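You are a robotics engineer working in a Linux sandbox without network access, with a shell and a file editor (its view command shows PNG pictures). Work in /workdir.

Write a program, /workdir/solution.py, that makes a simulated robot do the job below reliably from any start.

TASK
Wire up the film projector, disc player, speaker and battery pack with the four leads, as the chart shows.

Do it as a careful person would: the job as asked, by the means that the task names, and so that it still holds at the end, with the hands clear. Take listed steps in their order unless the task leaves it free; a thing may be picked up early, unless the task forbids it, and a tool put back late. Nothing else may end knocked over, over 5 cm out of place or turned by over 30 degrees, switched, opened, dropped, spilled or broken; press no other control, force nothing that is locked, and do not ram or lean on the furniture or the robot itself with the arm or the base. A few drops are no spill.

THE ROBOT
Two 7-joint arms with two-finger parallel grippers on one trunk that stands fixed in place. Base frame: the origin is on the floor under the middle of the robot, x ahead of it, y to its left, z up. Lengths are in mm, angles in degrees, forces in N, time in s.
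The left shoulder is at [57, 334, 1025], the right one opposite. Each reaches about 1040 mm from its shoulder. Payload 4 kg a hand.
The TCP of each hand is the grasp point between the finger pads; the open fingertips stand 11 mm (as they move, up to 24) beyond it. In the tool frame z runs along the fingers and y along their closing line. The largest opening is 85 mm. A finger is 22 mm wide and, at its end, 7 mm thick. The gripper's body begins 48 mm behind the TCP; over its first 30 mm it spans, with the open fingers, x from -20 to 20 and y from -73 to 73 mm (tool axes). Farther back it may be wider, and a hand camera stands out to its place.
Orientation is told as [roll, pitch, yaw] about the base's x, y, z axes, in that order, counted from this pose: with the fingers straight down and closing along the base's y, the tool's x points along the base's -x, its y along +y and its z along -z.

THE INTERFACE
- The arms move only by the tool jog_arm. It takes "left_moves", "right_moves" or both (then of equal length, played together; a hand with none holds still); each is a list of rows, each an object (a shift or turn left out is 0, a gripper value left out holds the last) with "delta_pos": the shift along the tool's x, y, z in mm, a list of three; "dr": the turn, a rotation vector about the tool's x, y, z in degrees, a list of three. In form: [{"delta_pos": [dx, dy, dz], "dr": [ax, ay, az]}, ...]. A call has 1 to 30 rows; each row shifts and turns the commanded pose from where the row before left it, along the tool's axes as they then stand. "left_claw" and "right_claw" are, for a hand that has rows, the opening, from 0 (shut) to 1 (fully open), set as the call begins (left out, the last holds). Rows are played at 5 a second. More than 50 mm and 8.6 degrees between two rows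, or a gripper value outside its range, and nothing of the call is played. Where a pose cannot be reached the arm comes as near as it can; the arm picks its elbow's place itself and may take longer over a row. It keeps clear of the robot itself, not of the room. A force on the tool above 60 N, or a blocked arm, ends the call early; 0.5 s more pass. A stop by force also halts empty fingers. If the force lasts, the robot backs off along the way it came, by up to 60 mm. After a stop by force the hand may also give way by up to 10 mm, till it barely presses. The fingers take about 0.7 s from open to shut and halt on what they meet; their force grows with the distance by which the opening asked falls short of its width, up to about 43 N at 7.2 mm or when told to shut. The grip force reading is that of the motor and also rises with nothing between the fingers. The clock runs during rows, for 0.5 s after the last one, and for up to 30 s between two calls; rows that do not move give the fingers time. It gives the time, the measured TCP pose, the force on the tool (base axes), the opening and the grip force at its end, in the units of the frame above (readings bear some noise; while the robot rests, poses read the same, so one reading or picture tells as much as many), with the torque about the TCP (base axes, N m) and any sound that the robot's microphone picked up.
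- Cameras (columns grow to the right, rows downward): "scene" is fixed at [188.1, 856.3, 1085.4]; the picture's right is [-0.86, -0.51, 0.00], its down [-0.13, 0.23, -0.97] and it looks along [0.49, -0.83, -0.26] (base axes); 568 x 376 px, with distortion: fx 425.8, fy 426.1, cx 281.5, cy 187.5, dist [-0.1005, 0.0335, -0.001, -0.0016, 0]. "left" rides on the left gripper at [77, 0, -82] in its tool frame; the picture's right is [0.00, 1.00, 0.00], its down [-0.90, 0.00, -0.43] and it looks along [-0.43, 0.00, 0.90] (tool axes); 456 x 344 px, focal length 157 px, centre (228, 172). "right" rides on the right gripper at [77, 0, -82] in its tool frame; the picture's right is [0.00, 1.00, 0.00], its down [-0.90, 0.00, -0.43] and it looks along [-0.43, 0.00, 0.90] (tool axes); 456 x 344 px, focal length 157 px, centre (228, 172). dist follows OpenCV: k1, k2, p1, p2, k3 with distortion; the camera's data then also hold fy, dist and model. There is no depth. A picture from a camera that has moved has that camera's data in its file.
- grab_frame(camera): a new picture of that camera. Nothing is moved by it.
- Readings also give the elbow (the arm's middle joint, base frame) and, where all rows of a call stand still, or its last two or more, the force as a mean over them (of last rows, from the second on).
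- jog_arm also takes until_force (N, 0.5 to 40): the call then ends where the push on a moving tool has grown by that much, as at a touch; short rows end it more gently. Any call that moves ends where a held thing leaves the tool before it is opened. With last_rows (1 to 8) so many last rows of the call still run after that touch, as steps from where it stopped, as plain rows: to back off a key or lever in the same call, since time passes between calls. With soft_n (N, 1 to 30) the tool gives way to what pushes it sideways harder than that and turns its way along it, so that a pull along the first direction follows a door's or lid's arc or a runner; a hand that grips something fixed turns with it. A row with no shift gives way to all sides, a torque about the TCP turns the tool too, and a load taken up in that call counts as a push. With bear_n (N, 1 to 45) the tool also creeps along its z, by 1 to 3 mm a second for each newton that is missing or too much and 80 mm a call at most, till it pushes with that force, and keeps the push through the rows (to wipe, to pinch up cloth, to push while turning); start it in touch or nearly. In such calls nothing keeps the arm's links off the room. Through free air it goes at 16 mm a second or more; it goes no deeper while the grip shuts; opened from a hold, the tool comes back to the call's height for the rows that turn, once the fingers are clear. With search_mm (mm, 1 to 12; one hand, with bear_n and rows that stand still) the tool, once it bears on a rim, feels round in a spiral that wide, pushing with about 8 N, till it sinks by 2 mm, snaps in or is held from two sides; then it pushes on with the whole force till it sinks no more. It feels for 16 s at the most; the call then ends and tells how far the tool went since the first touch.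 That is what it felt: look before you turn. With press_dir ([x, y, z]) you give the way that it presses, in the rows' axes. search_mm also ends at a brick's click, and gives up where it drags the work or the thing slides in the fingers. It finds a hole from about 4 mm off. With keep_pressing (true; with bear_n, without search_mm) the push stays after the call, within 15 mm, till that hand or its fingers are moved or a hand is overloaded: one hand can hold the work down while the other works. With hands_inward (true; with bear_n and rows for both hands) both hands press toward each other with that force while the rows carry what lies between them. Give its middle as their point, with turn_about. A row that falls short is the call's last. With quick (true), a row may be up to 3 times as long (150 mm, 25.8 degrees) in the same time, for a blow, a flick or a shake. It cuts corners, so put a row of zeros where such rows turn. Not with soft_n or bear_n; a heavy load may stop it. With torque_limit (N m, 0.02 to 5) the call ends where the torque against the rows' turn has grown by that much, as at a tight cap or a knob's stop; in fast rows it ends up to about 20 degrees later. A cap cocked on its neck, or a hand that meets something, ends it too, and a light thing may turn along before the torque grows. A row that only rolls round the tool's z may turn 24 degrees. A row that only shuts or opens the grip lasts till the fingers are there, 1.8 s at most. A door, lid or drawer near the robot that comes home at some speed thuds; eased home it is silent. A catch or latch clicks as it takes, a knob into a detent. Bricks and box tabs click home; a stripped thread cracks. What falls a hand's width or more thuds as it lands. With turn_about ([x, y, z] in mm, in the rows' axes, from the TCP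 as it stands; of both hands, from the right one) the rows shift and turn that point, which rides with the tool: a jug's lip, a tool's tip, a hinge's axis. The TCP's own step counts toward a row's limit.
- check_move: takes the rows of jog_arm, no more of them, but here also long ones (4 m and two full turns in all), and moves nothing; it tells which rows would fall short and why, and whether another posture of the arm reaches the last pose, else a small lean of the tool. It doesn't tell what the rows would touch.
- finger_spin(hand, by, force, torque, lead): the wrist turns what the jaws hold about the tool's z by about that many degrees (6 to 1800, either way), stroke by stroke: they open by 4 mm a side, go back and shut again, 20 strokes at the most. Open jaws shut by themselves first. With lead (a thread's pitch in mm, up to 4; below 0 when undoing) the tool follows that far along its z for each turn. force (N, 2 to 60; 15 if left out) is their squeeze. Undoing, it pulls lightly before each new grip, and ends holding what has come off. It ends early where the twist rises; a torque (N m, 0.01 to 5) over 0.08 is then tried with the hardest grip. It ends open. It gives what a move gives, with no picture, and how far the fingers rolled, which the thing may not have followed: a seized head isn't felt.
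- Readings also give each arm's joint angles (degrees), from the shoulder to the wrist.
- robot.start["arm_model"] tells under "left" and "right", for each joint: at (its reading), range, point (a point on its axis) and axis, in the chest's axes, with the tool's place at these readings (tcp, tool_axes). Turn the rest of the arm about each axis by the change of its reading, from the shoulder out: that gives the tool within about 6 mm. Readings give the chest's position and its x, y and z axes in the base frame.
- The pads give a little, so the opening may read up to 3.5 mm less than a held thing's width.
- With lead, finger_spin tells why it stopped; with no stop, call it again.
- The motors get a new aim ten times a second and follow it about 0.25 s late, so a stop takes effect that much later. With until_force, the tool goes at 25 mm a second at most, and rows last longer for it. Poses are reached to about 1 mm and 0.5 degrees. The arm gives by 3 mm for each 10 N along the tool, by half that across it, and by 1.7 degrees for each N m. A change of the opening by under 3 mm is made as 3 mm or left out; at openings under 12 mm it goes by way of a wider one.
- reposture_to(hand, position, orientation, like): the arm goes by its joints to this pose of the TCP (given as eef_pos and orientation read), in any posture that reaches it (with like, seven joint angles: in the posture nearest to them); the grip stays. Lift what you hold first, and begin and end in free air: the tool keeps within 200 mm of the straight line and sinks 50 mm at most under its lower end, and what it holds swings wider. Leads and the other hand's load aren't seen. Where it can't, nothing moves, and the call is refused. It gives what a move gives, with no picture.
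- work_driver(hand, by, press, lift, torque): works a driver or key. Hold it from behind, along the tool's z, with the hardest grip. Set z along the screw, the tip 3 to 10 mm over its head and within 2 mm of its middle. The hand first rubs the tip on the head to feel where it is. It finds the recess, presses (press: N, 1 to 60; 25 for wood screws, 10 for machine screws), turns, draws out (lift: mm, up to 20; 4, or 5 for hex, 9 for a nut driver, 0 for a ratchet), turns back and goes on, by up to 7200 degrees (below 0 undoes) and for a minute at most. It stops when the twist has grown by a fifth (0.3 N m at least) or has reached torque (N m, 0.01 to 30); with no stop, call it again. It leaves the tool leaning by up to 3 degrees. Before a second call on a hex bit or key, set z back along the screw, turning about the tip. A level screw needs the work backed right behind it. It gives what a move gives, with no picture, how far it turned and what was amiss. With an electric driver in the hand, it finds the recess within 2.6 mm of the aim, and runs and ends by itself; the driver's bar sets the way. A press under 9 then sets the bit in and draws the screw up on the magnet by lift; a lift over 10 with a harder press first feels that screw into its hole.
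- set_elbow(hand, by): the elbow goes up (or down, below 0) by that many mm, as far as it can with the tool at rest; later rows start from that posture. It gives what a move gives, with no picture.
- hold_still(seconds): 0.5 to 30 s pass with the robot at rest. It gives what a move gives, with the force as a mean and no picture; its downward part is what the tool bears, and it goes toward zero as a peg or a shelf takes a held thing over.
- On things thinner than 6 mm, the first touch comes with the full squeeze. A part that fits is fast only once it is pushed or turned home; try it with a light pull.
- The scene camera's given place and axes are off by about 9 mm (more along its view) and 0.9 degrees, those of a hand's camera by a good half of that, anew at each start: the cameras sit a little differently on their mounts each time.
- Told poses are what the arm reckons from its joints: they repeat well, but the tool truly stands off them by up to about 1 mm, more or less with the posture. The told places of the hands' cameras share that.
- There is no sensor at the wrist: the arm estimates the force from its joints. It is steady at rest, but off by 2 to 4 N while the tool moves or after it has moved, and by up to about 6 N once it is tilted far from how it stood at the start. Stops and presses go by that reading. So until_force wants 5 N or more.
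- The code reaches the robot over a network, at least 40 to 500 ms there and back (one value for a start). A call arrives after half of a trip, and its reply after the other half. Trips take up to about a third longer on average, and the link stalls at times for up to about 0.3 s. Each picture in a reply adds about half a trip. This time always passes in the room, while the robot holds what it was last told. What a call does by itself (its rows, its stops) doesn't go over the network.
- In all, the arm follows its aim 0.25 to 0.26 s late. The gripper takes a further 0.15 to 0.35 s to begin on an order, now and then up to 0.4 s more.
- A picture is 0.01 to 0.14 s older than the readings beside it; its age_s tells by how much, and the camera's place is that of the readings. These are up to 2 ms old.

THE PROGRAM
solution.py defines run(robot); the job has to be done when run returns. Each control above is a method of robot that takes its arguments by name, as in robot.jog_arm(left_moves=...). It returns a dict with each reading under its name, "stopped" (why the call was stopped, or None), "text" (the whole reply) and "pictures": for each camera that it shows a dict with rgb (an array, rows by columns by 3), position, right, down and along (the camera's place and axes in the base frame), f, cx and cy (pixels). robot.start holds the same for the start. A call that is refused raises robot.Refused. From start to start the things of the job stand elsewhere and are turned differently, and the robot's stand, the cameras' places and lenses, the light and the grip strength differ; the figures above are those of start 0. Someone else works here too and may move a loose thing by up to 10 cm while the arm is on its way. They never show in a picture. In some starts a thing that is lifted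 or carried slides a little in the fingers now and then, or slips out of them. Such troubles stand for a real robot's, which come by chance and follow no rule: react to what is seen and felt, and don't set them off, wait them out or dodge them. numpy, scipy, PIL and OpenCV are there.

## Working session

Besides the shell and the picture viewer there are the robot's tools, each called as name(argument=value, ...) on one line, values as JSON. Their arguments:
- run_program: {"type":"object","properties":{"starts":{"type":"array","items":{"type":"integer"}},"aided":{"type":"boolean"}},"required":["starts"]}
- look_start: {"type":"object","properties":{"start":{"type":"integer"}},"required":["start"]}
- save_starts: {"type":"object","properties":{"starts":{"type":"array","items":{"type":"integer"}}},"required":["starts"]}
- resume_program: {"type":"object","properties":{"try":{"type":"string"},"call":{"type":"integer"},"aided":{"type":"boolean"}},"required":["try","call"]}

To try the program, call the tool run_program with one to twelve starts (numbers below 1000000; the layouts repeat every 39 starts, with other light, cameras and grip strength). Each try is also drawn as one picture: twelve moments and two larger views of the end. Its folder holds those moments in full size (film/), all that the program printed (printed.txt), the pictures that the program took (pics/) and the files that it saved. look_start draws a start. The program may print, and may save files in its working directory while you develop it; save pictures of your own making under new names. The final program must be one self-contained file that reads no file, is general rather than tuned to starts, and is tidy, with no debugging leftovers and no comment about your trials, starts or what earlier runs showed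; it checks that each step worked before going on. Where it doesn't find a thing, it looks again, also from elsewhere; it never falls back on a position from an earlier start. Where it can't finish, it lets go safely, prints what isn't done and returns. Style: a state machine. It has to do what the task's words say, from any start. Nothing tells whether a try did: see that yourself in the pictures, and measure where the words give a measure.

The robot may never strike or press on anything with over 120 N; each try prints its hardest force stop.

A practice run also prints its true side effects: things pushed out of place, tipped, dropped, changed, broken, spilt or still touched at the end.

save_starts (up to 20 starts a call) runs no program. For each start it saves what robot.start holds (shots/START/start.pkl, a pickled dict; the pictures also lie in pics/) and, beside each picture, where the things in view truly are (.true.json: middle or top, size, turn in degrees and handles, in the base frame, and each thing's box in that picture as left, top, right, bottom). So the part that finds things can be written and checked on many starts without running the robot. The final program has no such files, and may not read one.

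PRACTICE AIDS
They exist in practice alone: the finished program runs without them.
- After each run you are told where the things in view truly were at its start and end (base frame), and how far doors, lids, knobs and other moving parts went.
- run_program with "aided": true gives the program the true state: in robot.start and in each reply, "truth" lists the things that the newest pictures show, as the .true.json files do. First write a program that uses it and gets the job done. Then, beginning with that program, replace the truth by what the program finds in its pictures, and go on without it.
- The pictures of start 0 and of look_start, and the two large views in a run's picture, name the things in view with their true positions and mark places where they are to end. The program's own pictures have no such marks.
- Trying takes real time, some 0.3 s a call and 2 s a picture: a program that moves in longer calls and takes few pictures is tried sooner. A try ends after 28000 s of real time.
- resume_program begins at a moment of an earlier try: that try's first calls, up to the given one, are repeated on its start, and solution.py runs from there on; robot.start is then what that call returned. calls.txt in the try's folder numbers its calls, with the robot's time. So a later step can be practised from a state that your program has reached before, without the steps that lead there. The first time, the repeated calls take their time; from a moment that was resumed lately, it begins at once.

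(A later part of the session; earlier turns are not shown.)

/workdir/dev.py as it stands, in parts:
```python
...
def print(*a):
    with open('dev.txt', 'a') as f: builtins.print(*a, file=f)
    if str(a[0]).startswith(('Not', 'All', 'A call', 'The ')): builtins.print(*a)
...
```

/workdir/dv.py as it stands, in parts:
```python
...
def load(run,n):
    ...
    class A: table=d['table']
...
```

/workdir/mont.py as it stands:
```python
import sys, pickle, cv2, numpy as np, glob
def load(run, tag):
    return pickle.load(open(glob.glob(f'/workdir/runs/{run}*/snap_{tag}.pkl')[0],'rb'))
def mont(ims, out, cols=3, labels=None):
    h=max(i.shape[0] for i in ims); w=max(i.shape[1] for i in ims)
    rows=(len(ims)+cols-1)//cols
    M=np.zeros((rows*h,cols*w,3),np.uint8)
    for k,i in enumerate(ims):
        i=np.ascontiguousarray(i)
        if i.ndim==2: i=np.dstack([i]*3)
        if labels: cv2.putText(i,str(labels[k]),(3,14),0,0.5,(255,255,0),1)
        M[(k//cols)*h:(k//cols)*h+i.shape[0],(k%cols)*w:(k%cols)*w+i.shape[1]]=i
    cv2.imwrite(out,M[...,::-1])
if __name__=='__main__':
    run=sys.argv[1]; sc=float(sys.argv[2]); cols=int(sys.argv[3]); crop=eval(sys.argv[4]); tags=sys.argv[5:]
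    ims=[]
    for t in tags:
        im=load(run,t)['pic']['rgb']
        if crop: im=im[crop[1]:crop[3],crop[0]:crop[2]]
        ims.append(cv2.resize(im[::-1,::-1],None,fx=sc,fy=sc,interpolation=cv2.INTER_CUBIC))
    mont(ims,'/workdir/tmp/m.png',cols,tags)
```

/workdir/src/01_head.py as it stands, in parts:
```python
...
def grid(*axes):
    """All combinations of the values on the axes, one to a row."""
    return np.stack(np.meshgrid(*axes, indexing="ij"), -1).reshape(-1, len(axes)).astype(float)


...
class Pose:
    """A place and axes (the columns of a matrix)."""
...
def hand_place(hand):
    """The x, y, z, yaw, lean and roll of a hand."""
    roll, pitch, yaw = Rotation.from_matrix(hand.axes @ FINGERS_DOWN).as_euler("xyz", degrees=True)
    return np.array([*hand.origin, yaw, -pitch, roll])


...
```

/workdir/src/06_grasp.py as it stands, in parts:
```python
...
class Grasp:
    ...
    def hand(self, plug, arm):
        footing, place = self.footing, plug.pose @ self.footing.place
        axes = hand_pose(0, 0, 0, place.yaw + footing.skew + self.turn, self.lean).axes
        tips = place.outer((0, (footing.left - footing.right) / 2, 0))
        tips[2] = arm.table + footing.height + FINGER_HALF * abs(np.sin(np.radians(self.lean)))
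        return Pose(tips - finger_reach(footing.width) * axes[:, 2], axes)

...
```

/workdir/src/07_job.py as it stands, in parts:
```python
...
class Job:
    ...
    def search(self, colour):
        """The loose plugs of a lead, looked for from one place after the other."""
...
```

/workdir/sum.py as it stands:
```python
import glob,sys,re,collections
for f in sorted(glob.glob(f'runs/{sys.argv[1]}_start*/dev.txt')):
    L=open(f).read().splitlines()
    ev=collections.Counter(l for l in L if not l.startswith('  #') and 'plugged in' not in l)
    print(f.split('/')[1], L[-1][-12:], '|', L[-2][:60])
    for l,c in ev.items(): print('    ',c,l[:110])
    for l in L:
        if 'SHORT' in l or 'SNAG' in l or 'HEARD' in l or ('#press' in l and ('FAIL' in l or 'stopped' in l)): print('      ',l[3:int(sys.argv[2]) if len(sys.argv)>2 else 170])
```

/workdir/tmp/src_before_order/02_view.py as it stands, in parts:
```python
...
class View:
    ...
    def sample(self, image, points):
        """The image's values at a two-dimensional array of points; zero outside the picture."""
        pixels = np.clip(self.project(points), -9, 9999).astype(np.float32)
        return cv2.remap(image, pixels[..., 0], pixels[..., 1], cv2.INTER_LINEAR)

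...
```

```bash
cd /workdir && python sum.py 023 | cut -c1-200 | head -90; grep -v '#sees\|#hold\|#press\|#seated\|#locate' runs/023_start16/dev.txt | cut -c1-220 | head -70
```

```text
023_start12  v101 t=571  | All four leads are plugged in.
     1 VIDEO IN of the film projector: the plug is moved out of the other leads' way
023_start15  v104 t=540  | All four leads are plugged in.
     1 VIDEO IN of the film projector: the plug is moved out of the other leads' way
023_start16 1232 t=5198  | Not done: VIDEO IN of the film projector is empty
     1 VIDEO IN of the film projector: the plug is moved out of the other leads' way
     1 VIDEO OUT of the disc player: the plug is moved out of the other leads' way
     1 VIDEO IN of the film projector: the plug is laid down to be taken anew
     38 No loose blue plug is in sight.
     1 Not done: VIDEO OUT of the disc player is empty
     1 Not done: VIDEO IN of the film projector is empty
       HEARD lay_down thud, thud t=512
       HEARD lay_down thud, thud t=514
       MOVE SHORT left [420.  560.  989.7   0.   -0.    0. ] [423.7 555.2 990.   -0.3  -0.7  -0. ] [ 1.5  0.2 -1. ] 
       MOVE SHORT right [ 420.  -560.   989.5    0.    -0.     0. ] [ 414.8 -557.3  988.2   -0.     0.3    0.4] [-1.2  0.  -0.4] 
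       MOVE SHORT left [560.5   7.1 889.7   0.   10.    0. ] [564.8   3.  888.5   0.3   9.9  -0. ] [ 0.  -1.5  0. ] 
       MOVE SHORT right [ 767.2 -160.6  901.5    0.    12.     0. ] [ 766.4 -161.6  894.7    0.3   11.5   -0.5] [-1.1 -1.5  0.6] 
       MOVE SHORT right [ 420.  -560.   989.5    0.    -0.     0. ] [ 416.2 -554.7  988.4   -0.2    0.4    0.2] [ 0.3 -1.2  1.5] 
       MOVE SHORT left [659.6 379.9 889.7   0.   -0.    0. ] [659.7 373.4 888.3   0.1  -0.4   0.1] [ 0.2 -0.9  0.9] 
       MOVE SHORT left [630.1 174.8 854.7   0.   35.    0. ] [628.9 169.3 851.8   0.   34.6   0. ] [ 1.5 -1.4 -1.3] 
       MOVE SHORT left [756.3 264.9 889.7   0.   -0.    0. ] [757.2 259.7 886.2  -0.1  -0.3  -0.1] [ 1.  -2.3 -0.2] 
       MOVE SHORT right [ 420.  -560.   989.5    0.    -0.     0. ] [ 414.4 -558.   988.7   -0.2    0.4    0.4] [ 0.5 -1.   0.4] 
       MOVE SHORT right [484.9 -76.5 889.5   0.   -0.    0. ] [483.  -78.5 884.    0.3  -0.2  -0.5] [-1.5 -1.  -0.1] 
       MOVE SHORT left [757.  264.8 889.7   0.   -0.    0. ] [757.7 258.3 885.8   0.   -0.3  -0.1] [ 0.7 -1.3 -0.3] 
       MOVE SHORT right [ 420.  -560.   989.5    0.    -0.     0. ] [ 413.3 -558.6  989.6   -0.1    0.1    0.3] [ 0.6 -1.5 -0.4] 
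       MOVE SHORT left [420.  560.  989.7   0.   -0.    0. ] [420.9 553.4 991.3   0.1  -0.5   0.1] [ 1.2 -0.8  0.1] 
       MOVE SHORT right [559.6 -76.6 889.5   0.   10.    0. ] [560.6 -71.9 885.6  -0.1   9.8  -0.5] [-0.4 -2.  -0.3] 
023_start18  v112 t=719  | All four leads are plugged in.
     1 SOUND IN of the speaker: the plug is moved out of the other leads' way
     1 SOUND OUT of the film projector: the plug is moved out of the other leads' way
     1 VIDEO OUT of the disc player: the plug is moved out of the other leads' way
023_start2  v114 t=634  | All four leads are plugged in.
     1 VIDEO OUT of the disc player: the plug is moved out of the other leads' way
023_start20  v113 t=619  | All four leads are plugged in.
     1 SOUND IN of the speaker: the plug is moved out of the other leads' way
     1 SOUND OUT of the film projector: the plug is moved out of the other leads' way
     1 19 V IN of the film projector: the plug is laid down to be taken anew
     1 VIDEO OUT of the disc player: the plug is laid down to be taken anew
023_start22  v105 t=662  | All four leads are plugged in.
     1 VIDEO OUT of the disc player: the plug is moved out of the other leads' way
023_start29  v110 t=658  | All four leads are plugged in.
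     1 VIDEO OUT of the disc player: the plug is moved out of the other leads' way
     1 VIDEO IN of the film projector: the plug is moved out of the other leads' way
023_start31  v103 t=643  | All four leads are plugged in.
     1 VIDEO IN of the film projector: the plug is moved out of the other leads' way
023_start33  v106 t=764  | All four leads are plugged in.
     1 VIDEO IN of the film projector: the plug is moved out of the other leads' way
023_start35  v126 t=782  | All four leads are plugged in.
     1 SOUND IN of the speaker: the plug is moved out of the other leads' way
     1 SOUND OUT of the film projector: the plug is moved out of the other leads' way
     1 VIDEO IN of the film projector: the plug is moved out of the other leads' way
     1 VIDEO OUT of the disc player: the plug is moved out of the other leads' way
023_start4  v107 t=648  | All four leads are plugged in.
     1 VIDEO OUT of the disc player: the plug is moved out of the other leads' way
     1 19 V IN of the film projector: the plug is laid down to be taken anew
  #survey -> CALIBRATE v6 t=18 
  #calibrate -> CHOOSE v18 t=61 
  #cal [(array([ 2.2, -4.2, -0.8, -0.7,  0.2, -0.1]), np.float64(739.69)), (array([ 0.9,  4.6, -2.1,  0.1, -0.4,  0.1]), np.float64(739.5))] {'b': array([705.4,  22.6,   3.8]), 'd': array([729.3, 219.7,  -0.2]), 's': arr
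  #search red [('barrel', array([ 657.1, -106.3]), 3, 0.81), ('barrel', array([ 662.7, -195.7]), 4, 0.73)]
  #search green [('jack', array([ 653.7, -339. ]), 5, 0.88), ('jack', array([ 662. , -438.7]), 4, 0.86)]
  #search white [('USB-C', array([681.9, 368.9]), -3, 0.87), ('USB-A', array([675.3, 228.9]), -3, 0.9)]
  #search blue [('HDMI', array([612.4, 121.6]), 11, 0.91), ('HDMI', array([ 656.5, -146. ]), 7, 0.88)]
  #clear -> APPROACH v22 t=83 
  #plan right SHIFT [-14.5   0. ] 0.8 6 6 [ 655.5 -143.7  764.4    9.8   -0. ] [624.5  17. ] inway
  #grip -> LAY_DOWN v24 t=106 right
VIDEO IN of the film projector: the plug is moved out of the other leads' way
  #lay_down -> CHOOSE v24 t=120 right
  #search red [('barrel', array([ 656.9, -106.6]), 4, 0.77), ('barrel', array([ 662.8, -196.1]), 3, 0.8)]
  #search green [('jack', array([ 654. , -339.3]), 4, 0.88), ('jack', array([ 662. , -438.9]), 4, 0.84)]
  #search white [('USB-C', array([682.3, 369. ]), -3, 0.86), ('USB-A', array([677.7, 227.9]), -3, 0.86)]
  #search blue [('HDMI', array([610.5, 125.2]), -24, 0.91), ('HDMI', array([622.6,  11.5]), 25, 0.91)]
  #clear -> APPROACH v30 t=140 
  #plan left SHIFT [-14.5   0. ] 0.8 6 6 [609.7 125.7 764.6 -24.   -0. ] [520.5 114.2] inway
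  #grip -> LAY_DOWN v32 t=156 left
VIDEO OUT of the disc player: the plug is moved out of the other leads' way
  #lay_down -> CHOOSE v32 t=166 left
  #search red [('barrel', array([ 656.9, -106.2]), 4, 0.79), ('barrel', array([ 662.3, -195.8]), 3, 0.86)]
  #search green [('jack', array([ 654. , -339.1]), 4, 0.88), ('jack', array([ 662.1, -438.7]), 4, 0.86)]
  #search white [('USB-C', array([679.8, 368.7]), -4, 0.88), ('USB-A', array([674.4, 228.7]), -3, 0.88)]
  #search blue [('HDMI', array([520. , 112.7]), -8, 0.93), ('HDMI', array([620.3,   9.4]), 37, 0.91)]
  #clear -> CHOOSE v38 t=194 
  #search red [('barrel', array([ 657.4, -106.3]), 4, 0.77), ('barrel', array([ 662.8, -195.9]), 4, 0.79)]
  #plan right PLUG_IN [-14.5   0. ] 0.8 6 6 [ 648.  -107.7  767.     3.4   20. ] False 
  #grip -> SIGHT v43 t=220 right
  #push -> RELEASE v46 t=239 right
19 V of the battery pack: plugged in
  #search red [('barrel', array([ 660.2, -185.8]), -38, 0.8)]
  #plan right PLUG_IN [-14.5   0. ] 0.8 6 6 [ 652.  -180.7  767.   -37.8   20. ] False 
  #grip -> SIGHT v51 t=264 right
  #push -> RELEASE v54 t=283 right
19 V IN of the film projector: plugged in
  #search green [('jack', array([ 652.9, -339.4]), 4, 0.75), ('jack', array([ 662.3, -438.7]), 4, 0.83)]
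  #search white [('USB-C', array([680.4, 368.5]), -3, 0.88), ('USB-A', array([675. , 228.4]), -3, 0.88)]
  #search blue [('HDMI', array([520.1, 112.7]), -8, 0.92), ('HDMI', array([620.1,   9.3]), 37, 0.9)]
  #clear -> CHOOSE v58 t=301 
  #search green [('jack', array([ 652.8, -339.4]), 4, 0.76), ('jack', array([ 661.9, -438.5]), 4, 0.85)]
  #plan right PLUG_IN [-14.5   0. ] 0.8 6 6 [ 649.2 -440.   767.     4.7   27. ] False 
  #grip -> SIGHT v63 t=326 right
  #push -> RELEASE v66 t=346 right
SOUND IN of the speaker: plugged in
  #search green [('jack', array([ 653.6, -336.8]), 3, 0.75)]
  #plan right PLUG_IN [-14.5   0. ] 0.8 6 6 [ 644.7 -337.3  767.     4.    20. ] False 
  #grip -> SIGHT v70 t=367 right
  #push -> RELEASE v73 t=387 right
SOUND OUT of the film projector: plugged in
  #search white [('USB-C', array([680.1, 368.7]), -4, 0.87), ('USB-A', array([674.6, 228.7]), -3, 0.88)]
  #search blue [('HDMI', array([519.9, 112.9]), -8, 0.92), ('HDMI', array([620.2,   9.5]), 37, 0.9)]
  #clear -> CHOOSE v75 t=398 
  #search white [('USB-C', array([679.4, 368.7]), -4, 0.87), ('USB-A', array([674.7, 228.6]), -3, 0.85)]
  #plan left PLUG_IN [-14.5   0. ] 0.8 6 6 [664.4 229.7 767.1  -3.5  20. ] False 
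  #grip -> SIGHT v79 t=419 left
  #push -> RELEASE v82 t=441 left
5 V of the battery pack: plugged in
  #search white [('USB-C', array([641.8, 291.3]), 48, 0.88)]
  #plan left PLUG_IN [-14.5   0. ] 0.8 6 6 [635.6 284.3 767.2  47.1  20. ] False 
  #grip -> SIGHT v86 t=462 left
  #push -> RELEASE v89 t=478 left
5 V IN of the disc player: plugged in
  #search blue [('HDMI', array([520.2, 112.8]), -8, 0.92), ('HDMI', array([620.3,   9.2]), 37, 0.91)]
  #plan right SHIFT [-10.   0.] 0.8 5 1.2 [622.5  14.7 764.4  37.6  -0. ] [572.3  25.2] 
  #grip -> LAY_DOWN v92 t=504 right
  #HEARD lay_down thud, thud t=512
  #HEARD lay_down thud, thud t=514
VIDEO IN of the film projector: the plug is laid down to be taken anew
  #lay_down -> CHOOSE v92 t=514 right
```

View /workdir/runs/023_start16/film.png

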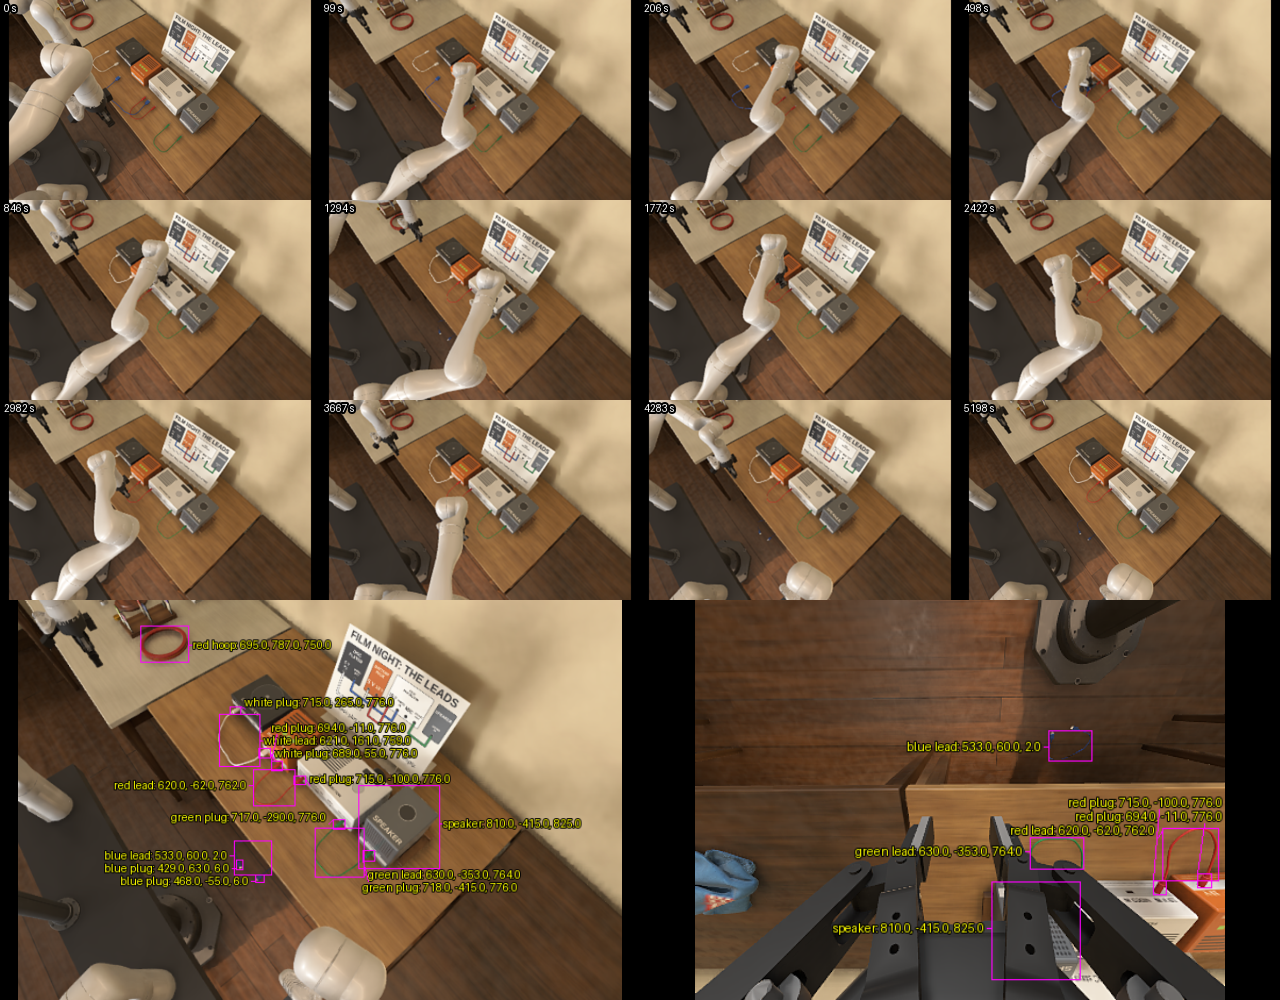

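```bash
cd /workdir && cat t35.py; python t35.py 023_start16 22 30 38 75 90 91 92; python - <<'E'
import pickle
for n in (22,30,38,90,91,92):
    d=pickle.load(open('runs/023_start16/v%03d.pkl'%n,'rb'))
    print(n,[(t['name'],t['centre'],t.get('size')) for t in d['truth'] if 'blue' in t['name']])
E
```

```text
from dv import *
from PIL import Image
import sys
ims=[]
for a in sys.argv[1:]:
    if '_' in a: r=a; continue
    n=int(a); d=load(r,n); im=draw(d['v'],[],sc=1); cv2.putText(im,str(n),(5,20),0,0.7,(255,255,0),2); ims.append(im)
while len(ims)%3: ims.append(0*ims[0])
Image.fromarray(np.vstack([np.hstack(ims[i:i+3]) for i in range(0,len(ims),3)])).save('tmp/m.png')
22 [('blue lead', [531.0, -28.0, 743.0], None), ('blue plug', [613.0, 122.0, 746.0], [21.0, 12.0, 47.0]), ('blue plug', [655.0, -145.0, 746.0], [21.0, 12.0, 47.0])]
30 [('blue lead', [507.0, 68.0, 741.0], None), ('blue plug', [611.0, 126.0, 746.0], [21.0, 12.0, 47.0]), ('blue plug', [623.0, 12.0, 746.0], [21.0, 12.0, 47.0])]
38 [('blue lead', [469.0, 28.0, 732.0], None), ('blue plug', [520.0, 113.0, 746.0], [21.0, 12.0, 47.0]), ('blue plug', [621.0, 10.0, 746.0], [21.0, 12.0, 47.0])]
90 [('blue lead', [469.0, 28.0, 732.0], None), ('blue plug', [520.0, 113.0, 746.0], [21.0, 12.0, 47.0]), ('blue plug', [621.0, 10.0, 746.0], [21.0, 12.0, 47.0])]
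91 [('blue lead', [469.0, 28.0, 732.0], None), ('blue plug', [520.0, 113.0, 746.0], [21.0, 12.0, 47.0]), ('blue plug', [621.0, 10.0, 746.0], [21.0, 12.0, 47.0])]
92 [('blue lead', [469.0, 28.0, 732.0], None), ('blue plug', [520.0, 113.0, 746.0], [21.0, 12.0, 47.0]), ('blue plug', [621.0, 10.0, 746.0], [21.0, 12.0, 47.0])]
```

View /workdir/tmp/m.png

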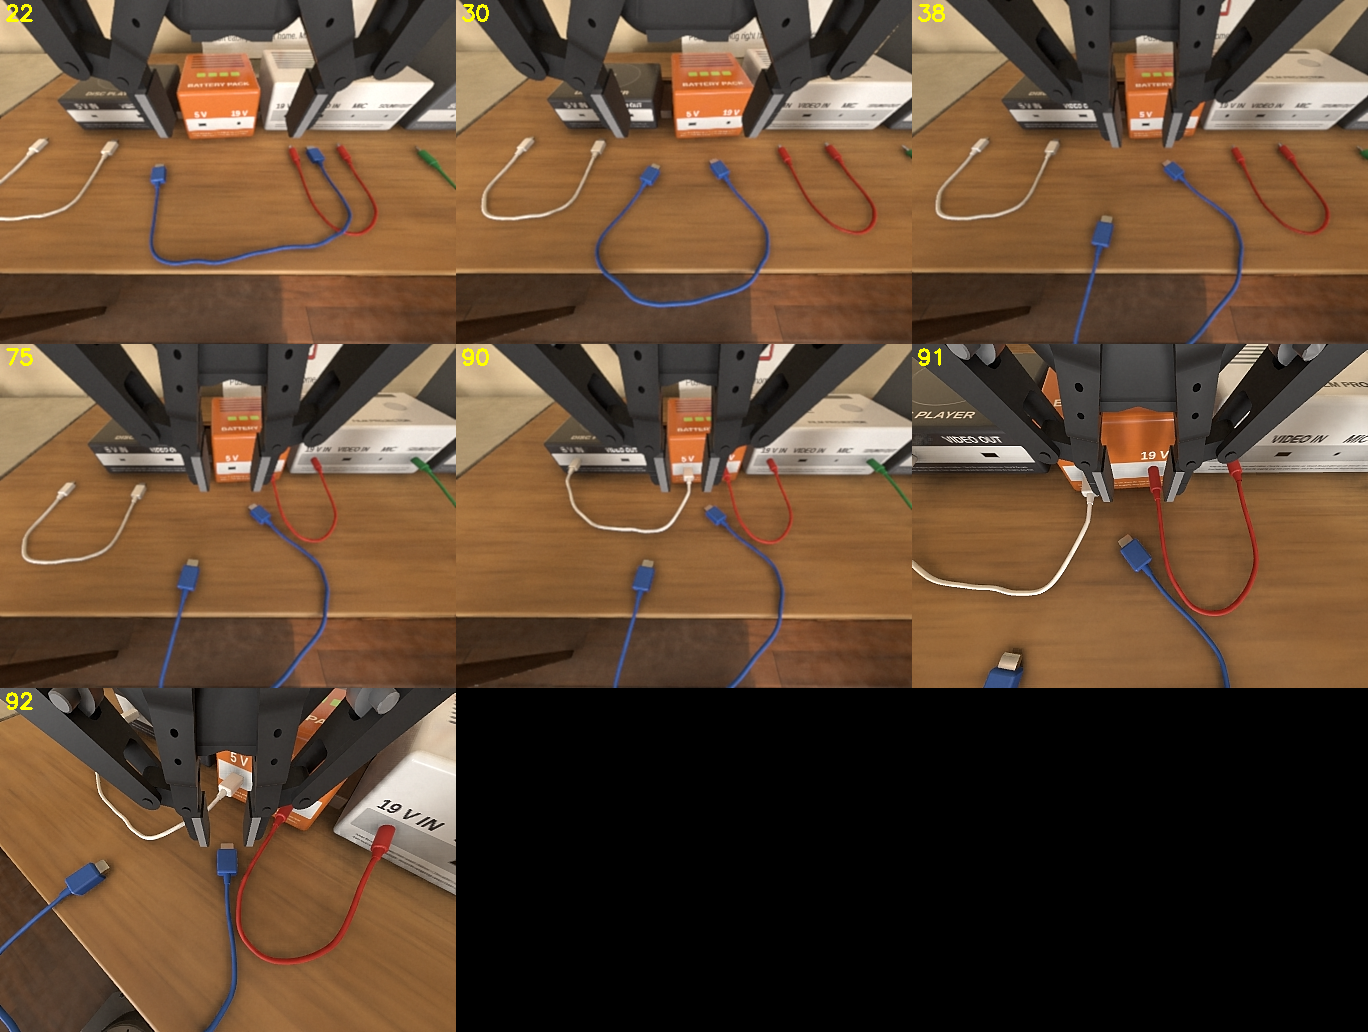

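```bash
cd /workdir && cat dv.py && cat > t37.py <<'E'
from dv import *
import re,os,sys
for s in range(39):
    runs=[r for r in sorted(glob.glob(f'runs/0[12]*_start{s}')) if os.path.exists(r+'/dev.txt') and os.path.exists(r+'/v001.pkl')]
    if not runs: continue
    r=runs[-1]; m=[re.search(r'v(\d+)',l)[1] for l in open(r+'/dev.txt') if '#calibrate' in l]
    d=load(r[5:],int(m[0])+1); v=d['v']; b=d['bench']; A=d['A']
    xs=np.arange(300,620,2.); ys=v.hand.origin[1]+np.arange(-200,201,10.)
    pts=grid(xs,ys,(A.table,)).reshape(len(xs),len(ys),3)
    im=v.sample(v.rgb,pts); L=np.log(np.median(im,axis=1)+5)
    step=(L[4:]-L[:-4]); ok=np.median(im,axis=1).sum(1)[:-4]>30
    k=np.argmax(step[:,1]*ok); 
    o=np.sort((step[:,1]*ok)[abs(np.arange(len(step))-k)>5])[-1]
    print(s,'faces',np.round([f.origin[0] for f in b.faces.values()]),'edge',xs[k+2],'step',step[k].round(2),'next %.2f'%o,'visible from',xs[:-4][ok][0], np.median(im,axis=1)[[k-3,k+8]].round())
E
python t37.py
```

```text
import glob, pickle, json, time
src=''.join(open(f).read() for f in sorted(glob.glob('/workdir/src/0[1-9]*.py')))
exec(compile(src,'src','exec'))
from mont import mont
np.set_printoptions(precision=2,suppress=True,linewidth=160)
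def snapview(path,hand,mount=None):
    d=pickle.load(open(path,'rb')); l=d['last']
    return View(d['pic'],Pose(np.array(l[hand+'_eef_pos']),euler(*l[hand+'_orientation'])@FINGERS_DOWN),l[hand+'_grip_width'],mount)
S9=(1,4,7,12,16,18,19,23,28,32,35,38)
def tface(d,T):
    t=T[d.name]; yaw=t['yaw']+90
    return level_pose(*t['centre'][:2],740,yaw).moved(-t['size'][1]/2)
def dsolids(T,m=8):
    return [tface(d,T).outer(grid((-m,160),(-d.width/2-m,d.width/2+m),(0,d.height+m))) for d in DEVICES if d.name in T]
def tplugs(T):
    out=[]
    for k,t in T.items():
        if isinstance(k,tuple):
            kind=[q for q in KINDS if q.width==t['size'][0] and k[0].startswith(q.colour)][0]
            out.append(Plug(kind,level_pose(*t['centre'],t['yaw']+90).moved(t['size'][2]/2-kind.pin)))
    return out
def draw(v,plugs,sc=2,im=None):
    im=cv2.resize(np.clip(v.rgb if im is None else im,0,255).astype(np.uint8),None,fx=sc,fy=sc,interpolation=cv2.INTER_CUBIC)
    for p in plugs:
        for s in p.solids():
            cv2.polylines(im,[cv2.convexHull(np.round(((v.project(s)+.5)*sc-.5)*16).astype(np.int32))],True,(255,0,255),1,cv2.LINE_AA,4)
    return np.ascontiguousarray(im[::-1,::-1])
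def shareim(L):
    return sum(L.shares[c][...,None]*np.array(rgb) for c,rgb in dict(white=(255,255,255),blue=(40,80,255),red=(255,0,0),green=(0,255,0)).items())*(0.35+0.65*L.open[...,None])
def load(run,n):
    d=pickle.load(open(f'/workdir/runs/{run}'+'/v%03d.pkl'%n,'rb'))
    v=View(d['pic'],Pose(*d['hand']),d['opening'],d['mount'])
    b=Bench(); b.faces={q:level_pose(*d['faces'][q.name]) for q in DEVICES if q.name in d['faces']}
    b.filled={s for s in SOCKETS if (s.device.name,s.label) in d['filled']}
    class A: table=d['table']
    d['v']=v; d['bench']=b; d['A']=A
    d['T']={(t['name'] if 'plug' not in t['name'] else (t['name'],tuple(t['centre']))):t for t in d['truth']}
    return d
def crop(v,im,point,sc,r=(40,50)):
    u,w=v.project(point); H,W=v.rgb.shape[:2]; u=int((W-1-u)*sc); w=int((H-1-w)*sc)
    im=np.pad(im,((r[1]*sc,)*2,(r[0]*sc,)*2,(0,0)))
    return im[max(w,0):max(w,0)+2*r[1]*sc,max(u,0):max(u,0)+2*r[0]*sc]
0 faces [730. 731. 715. 717.] edge 478.0 step [0.68 0.73 0.77] next 0.06 visible from 438.0 [[ 92.  74.  53.]
 [158. 118.  72.]]
1 faces [663. 679. 679. 679.] edge 430.0 step [0.34 0.37 0.24] next 0.14 visible from 388.0 [[126.  86.  61.]
 [170. 118.  73.]]
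2 faces [680. 680. 679. 675.] edge 428.0 step [0.76 0.79 0.69] next 0.28 visible from 392.0 [[ 88.  64.  46.]
 [148. 101.  58.]]
3 faces [680. 680. 676. 685.] edge 428.0 step [0.55 0.55 0.5 ] next 0.09 visible from 394.0 [[111.  79.  58.]
 [174. 118.  71.]]
4 faces [726. 729. 729. 712.] edge 476.0 step [0.74 0.77 0.73] next 0.11 visible from 432.0 [[ 80.  57.  41.]
 [148. 101.  60.]]
5 faces [667. 680. 676. 678.] edge 426.0 step [0.62 0.7  0.66] next 0.10 visible from 390.0 [[ 89.  61.  44.]
 [141.  93.  57.]]
6 faces [679. 680. 678. 688.] edge 428.0 step [0.56 0.53 0.43] next 0.18 visible from 392.0 [[100.  74.  53.]
 [163. 113.  74.]]
7 faces [730. 730. 730. 734.] edge 582.0 step [0.95 0.23 0.28] next 0.09 visible from 578.0 [[ 0.  0.  0.]
 [96. 66. 41.]]
8 faces [680. 680. 680. 694.] edge 428.0 step [0.9  0.95 1.  ] next 0.93 visible from 402.0 [[ 81.  56.  38.]
 [139.  94.  57.]]
9 faces [680. 680. 654. 683.] edge 432.0 step [0.79 0.67 0.54] next 0.50 visible from 368.0 [[ 96.  70.  47.]
 [136.  92.  57.]]
10 faces [680. 680. 680. 682.] edge 428.0 step [0.72 0.76 0.77] next 0.11 visible from 404.0 [[ 94.  68.  49.]
 [160. 111.  70.]]
11 faces [680. 680. 681. 672.] edge 428.0 step [0.57 0.56 0.52] next 0.24 visible from 384.0 [[100.  77.  56.]
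 [151. 109.  71.]]
12 faces [680. 681. 680. 680.] edge 428.0 step [0.69 0.67 0.64] next 0.12 visible from 398.0 [[ 83.  76.  60.]
 [162. 119.  82.]]
13 faces [729. 730. 729. 737.] edge 476.0 step [0.63 0.67 0.66] next 0.38 visible from 438.0 [[ 90.  63.  44.]
 [147.  96.  61.]]
14 faces [680. 679. 680. 673.] edge 428.0 step [0.67 0.74 0.75] next 0.67 visible from 388.0 [[ 77.  47.  29.]
 [119.  74.  41.]]
15 faces [701. 731. 730. 733.] edge 426.0 step [1.24 1.24 1.17] next 1.15 visible from 422.0 [[ 0.  0.  0.]
 [80. 60. 45.]]
16 faces [705. 730. 729. 724.] edge 478.0 step [0.74 0.83 0.85] next 0.30 visible from 426.0 [[ 88.  64.  44.]
 [133.  98.  57.]]
17 faces [715. 728. 730. 726.] edge 476.0 step [0.43 0.49 0.45] next 0.08 visible from 434.0 [[129.  91.  64.]
 [178. 123.  74.]]
18 faces [708. 730. 717. 744.] edge 478.0 step [0.93 0.95 0.95] next 0.16 visible from 414.0 [[ 70.  47.  28.]
 [112.  77.  42.]]
19 faces [680. 680. 680. 662.] edge 392.0 step [0.7  0.7  0.73] next 0.39 visible from 388.0 [[  0.   0.   0.]
 [125.  95.  74.]]
20 faces [679. 678. 680. 682.] edge 426.0 step [0.37 0.41 0.29] next 0.10 visible from 398.0 [[124.  92.  72.]
 [191. 141.  92.]]
21 faces [668. 681. 660. 672.] edge 428.0 step [0.8  0.82 0.82] next 0.21 visible from 384.0 [[ 88.  67.  51.]
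 [159. 113.  71.]]
22 faces [679. 680. 679. 680.] edge 428.0 step [0.69 0.73 0.59] next 0.11 visible from 398.0 [[ 68.  52.  34.]
 [130.  86.  48.]]
23 faces [680. 680. 670. 686.] edge 552.0 step [0.05 0.47 0.13] next 0.37 visible from 536.0 [[ 57.  28.  19.]
 [105.  66.  39.]]
24 faces [680. 679. 680. 676.] edge 428.0 step [0.72 0.75 0.74] next 0.11 visible from 390.0 [[ 69.  47.  34.]
 [104.  68.  45.]]
25 faces [680. 681. 667. 679.] edge 428.0 step [0.74 0.81 0.79] next 0.26 visible from 392.0 [[ 95.  72.  56.]
 [156. 116.  76.]]
26 faces [679. 680. 679. 663.] edge 386.0 step [1.38 1.33 1.23] next 0.66 visible from 382.0 [[ 0.  0.  0.]
 [94. 65. 45.]]
27 faces [729. 729. 729. 724.] edge 478.0 step [0.57 0.58 0.52] next 0.28 visible from 440.0 [[113.  83.  66.]
 [168. 122.  81.]]
28 faces [732. 732. 732. 728.] edge 604.0 step [0.57 0.49 0.45] next 0.00 visible from 598.0 [[ 0.  0.  0.]
 [60. 84. 59.]]
29 faces [680. 679. 680. 654.] edge 428.0 step [0.78 0.81 0.76] next 0.27 visible from 376.0 [[ 84.  60.  41.]
 [140.  93.  55.]]
30 faces [680. 681. 679. 672.] edge 428.0 step [0.66 0.74 0.74] next 0.09 visible from 390.0 [[116.  82.  60.]
 [179. 125.  76.]]
31 faces [680. 680. 660. 676.] edge 428.0 step [0.99 1.06 1.04] next 0.11 visible from 376.0 [[ 75.  53.  35.]
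 [139.  92.  52.]]
32 faces [680. 680. 680. 680.] edge 434.0 step [0.41 0.39 0.25] next 0.13 visible from 390.0 [[ 93.  68.  51.]
 [134.  90.  60.]]
33 faces [731. 731. 731. 724.] edge 482.0 step [0.38 0.34 0.2 ] next 0.10 visible from 446.0 [[109.  83.  65.]
 [152. 112.  75.]]
35 faces [680. 681. 680. 681.] edge 400.0 step [0.61 0.63 0.58] next 0.58 visible from 396.0 [[ 0.  0.  0.]
 [77. 59. 46.]]
36 faces [679. 679. 672. 668.] edge 392.0 step [0.56 0.86 0.85] next 0.48 visible from 388.0 [[ 0.  0.  0.]
 [87. 80. 61.]]
38 faces [680. 680. 681. 670.] edge 556.0 step [0.31 0.58 0.31] next 0.09 visible from 550.0 [[  0.   0.   0.]
 [136.  86.  45.]]
```

```bash
cd /workdir && grep -n 'SHORT\|#inspect' runs/023_start16/dev.txt | cut -c1-150 | head -30; cat > t38.py <<'E'
from dv import *
import sys
for run,N in (('023_start16',1232),('023_start35',126),('023_start33',106)):
    print(run)
    out=[]
    for n in range(19,N):
        d=pickle.load(open(f'runs/{run}/v%03d.pkl'%n,'rb'))
        if d['state'] in('choose','clear'):
            h=hand_place(Pose(*d['hand'])); front=min(f[0] for f in d['faces'].values())
            if abs(h[4]-10)<2: out.append((n,d['arm'][0],round(h[0]-(front-145),1),round(h[2]-d['table']-150,1),*np.round(h[3:]-(0,10,0),1)))
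    for o in out[::max(1,len(out)//16)]: print('  ',' '.join(map(str,o)))
E
python t38.py
```

```text
115:  #inspect -> CHOOSE v122 t=621 
130:  #inspect -> CHOOSE v152 t=747 
145:  #inspect -> CHOOSE v182 t=867 
160:  #inspect -> CHOOSE v212 t=994 
175:  #inspect -> CHOOSE v242 t=1114 
190:  #inspect -> CHOOSE v272 t=1236 
191:  #MOVE SHORT left [420.  560.  989.7   0.   -0.    0. ] [423.7 555.2 990.   -0.3  -0.7  -0. ] [ 1.5  0.2 -1. ] 
206:  #inspect -> CHOOSE v302 t=1359 
221:  #inspect -> CHOOSE v332 t=1484 
222:  #MOVE SHORT right [ 420.  -560.   989.5    0.    -0.     0. ] [ 414.8 -557.3  988.2   -0.     0.3    0.4] [-1.2  0.  -0.4] 
237:  #inspect -> CHOOSE v362 t=1605 
252:  #inspect -> CHOOSE v392 t=1731 
253:  #MOVE SHORT left [560.5   7.1 889.7   0.   10.    0. ] [564.8   3.  888.5   0.3   9.9  -0. ] [ 0.  -1.5  0. ] 
259:  #MOVE SHORT right [ 767.2 -160.6  901.5    0.    12.     0. ] [ 766.4 -161.6  894.7    0.3   11.5   -0.5] [-1.1 -1.5  0.6] 
269:  #inspect -> CHOOSE v422 t=1856 
284:  #inspect -> CHOOSE v452 t=1983 
299:  #inspect -> CHOOSE v482 t=2108 
308:  #MOVE SHORT right [ 420.  -560.   989.5    0.    -0.     0. ] [ 416.2 -554.7  988.4   -0.2    0.4    0.2] [ 0.3 -1.2  1.5] 
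315:  #inspect -> CHOOSE v512 t=2231 
316:  #MOVE SHORT left [659.6 379.9 889.7   0.   -0.    0. ] [659.7 373.4 888.3   0.1  -0.4   0.1] [ 0.2 -0.9  0.9] 
331:  #inspect -> CHOOSE v542 t=2353 
346:  #inspect -> CHOOSE v572 t=2476 
361:  #inspect -> CHOOSE v602 t=2599 
376:  #inspect -> CHOOSE v632 t=2722 
388:  #MOVE SHORT left [630.1 174.8 854.7   0.   35.    0. ] [628.9 169.3 851.8   0.   34.6   0. ] [ 1.5 -1.4 -1.3] 
392:  #inspect -> CHOOSE v662 t=2848 
407:  #inspect -> CHOOSE v692 t=2971 
422:  #inspect -> CHOOSE v722 t=3093 
437:  #inspect -> CHOOSE v752 t=3215 
452:  #inspect -> CHOOSE v782 t=3339 
023_start16
   19 r 0.1 0.5 -0.2 -0.1 -0.0
   39 r 0.9 -0.4 -0.1 -0.1 -0.1
   93 l 0.4 0.7 0.0 -0.2 0.0
   157 l 0.9 1.3 0.0 -0.5 0.0
   245 l 1.2 -0.4 0.1 -0.5 0.0
   333 l 2.5 0.2 0.5 0.3 0.1
   397 l -0.9 0.4 0.1 -0.2 -0.3
   485 l 0.8 -1.1 0.2 -0.3 0.3
   573 l 0.2 -0.8 0.1 0.3 0.0
   637 l 0.4 -1.6 0.1 -0.2 0.1
   725 l 0.3 -0.7 0.1 -0.1 0.0
   813 l 0.7 0.6 0.0 0.5 0.1
   877 l 0.8 -0.4 0.1 -0.2 0.0
   965 l 1.0 0.0 0.1 -0.4 0.4
   1053 l 0.4 -0.8 0.2 -0.2 -0.0
   1117 l 0.3 -0.2 0.0 -0.2 -0.1
   1205 l 0.7 -1.6 -0.1 -0.4 -0.0
023_start35
   30 l -0.7 -0.0 0.0 0.1 0.1
   31 r -0.5 0.3 -0.4 -0.2 -0.2
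   34 r -0.5 0.7 -0.2 0.2 -0.1
   35 r -0.5 1.0 -0.1 0.1 0.3
   38 r -1.4 -0.3 -0.1 0.3 -0.1
   39 r -0.4 1.0 -0.1 0.1 0.3
   40 l -0.3 1.1 0.1 -0.0 0.1
   41 l -1.2 0.4 0.2 -0.0 0.3
   44 r 0.3 0.9 0.2 0.2 -0.1
   45 r 0.8 0.6 0.1 0.1 -0.1
   46 l 0.1 0.9 0.1 -0.0 0.1
   47 l -0.2 0.5 0.1 0.0 0.3
   50 r 0.8 1.1 0.0 0.2 -0.2
   51 r 0.8 2.3 0.0 0.2 -0.2
   52 l -0.0 1.1 0.1 -0.2 -0.1
   53 l -0.3 0.5 0.1 -0.3 0.2
   54 r 0.8 1.5 -0.2 0.1 -0.3
   61 r 1.2 1.3 0.0 0.4 0.1
   68 r 0.4 0.2 -0.1 0.2 0.0
   69 l 0.3 0.8 0.1 -0.2 0.3
   70 l -0.6 1.0 0.0 -0.1 0.1
   71 r -0.3 1.5 -0.1 0.3 0.0
   78 r -0.3 1.1 -0.2 0.6 -0.1
   85 l 0.1 1.6 0.0 -0.2 0.0
   86 l -0.5 0.4 0.0 -0.2 0.3
   87 l 0.1 1.3 0.0 -0.2 0.1
   94 l -0.4 0.5 0.1 0.2 -0.2
   101 l 0.3 1.2 0.1 0.3 0.1
   108 l 0.7 2.2 0.2 0.0 -0.2
023_start33
   23 l 0.5 -0.7 -0.1 -0.0 0.1
   24 r 0.5 -0.3 0.2 -0.1 -0.1
   25 l 0.1 0.2 0.1 -0.1 0.0
   26 l -0.2 0.2 0.0 -0.1 0.1
   29 r -0.6 -0.3 -0.1 0.2 0.1
   30 r -0.9 0.1 -0.1 0.1 0.2
   31 l 0.9 -0.2 0.0 -0.2 0.0
   32 l 0.1 0.2 0.0 -0.1 0.1
   33 r -0.6 0.4 -0.2 -0.1 -0.2
   34 r -0.6 0.2 -0.2 -0.1 -0.0
   41 r -0.1 0.1 -0.2 -0.2 0.1
   48 r -1.7 0.9 0.2 0.2 0.1
   49 l -0.2 0.2 -0.1 -0.3 -0.2
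   50 l -1.1 -0.8 0.0 -0.4 0.1
   51 r -1.3 1.3 -0.3 0.0 0.1
   58 r -1.2 1.1 0.1 -0.1 0.1
   65 l 0.4 -0.2 0.1 -0.0 0.0
   66 l -0.2 -0.7 0.1 -0.1 0.3
   67 l -0.2 -0.2 -0.0 -0.1 -0.2
   74 l -0.3 -0.4 0.2 0.3 -0.1
   81 l -0.8 -0.4 0.1 0.2 -0.0
   88 l -0.8 0.4 -0.1 -0.1 -0.0
```

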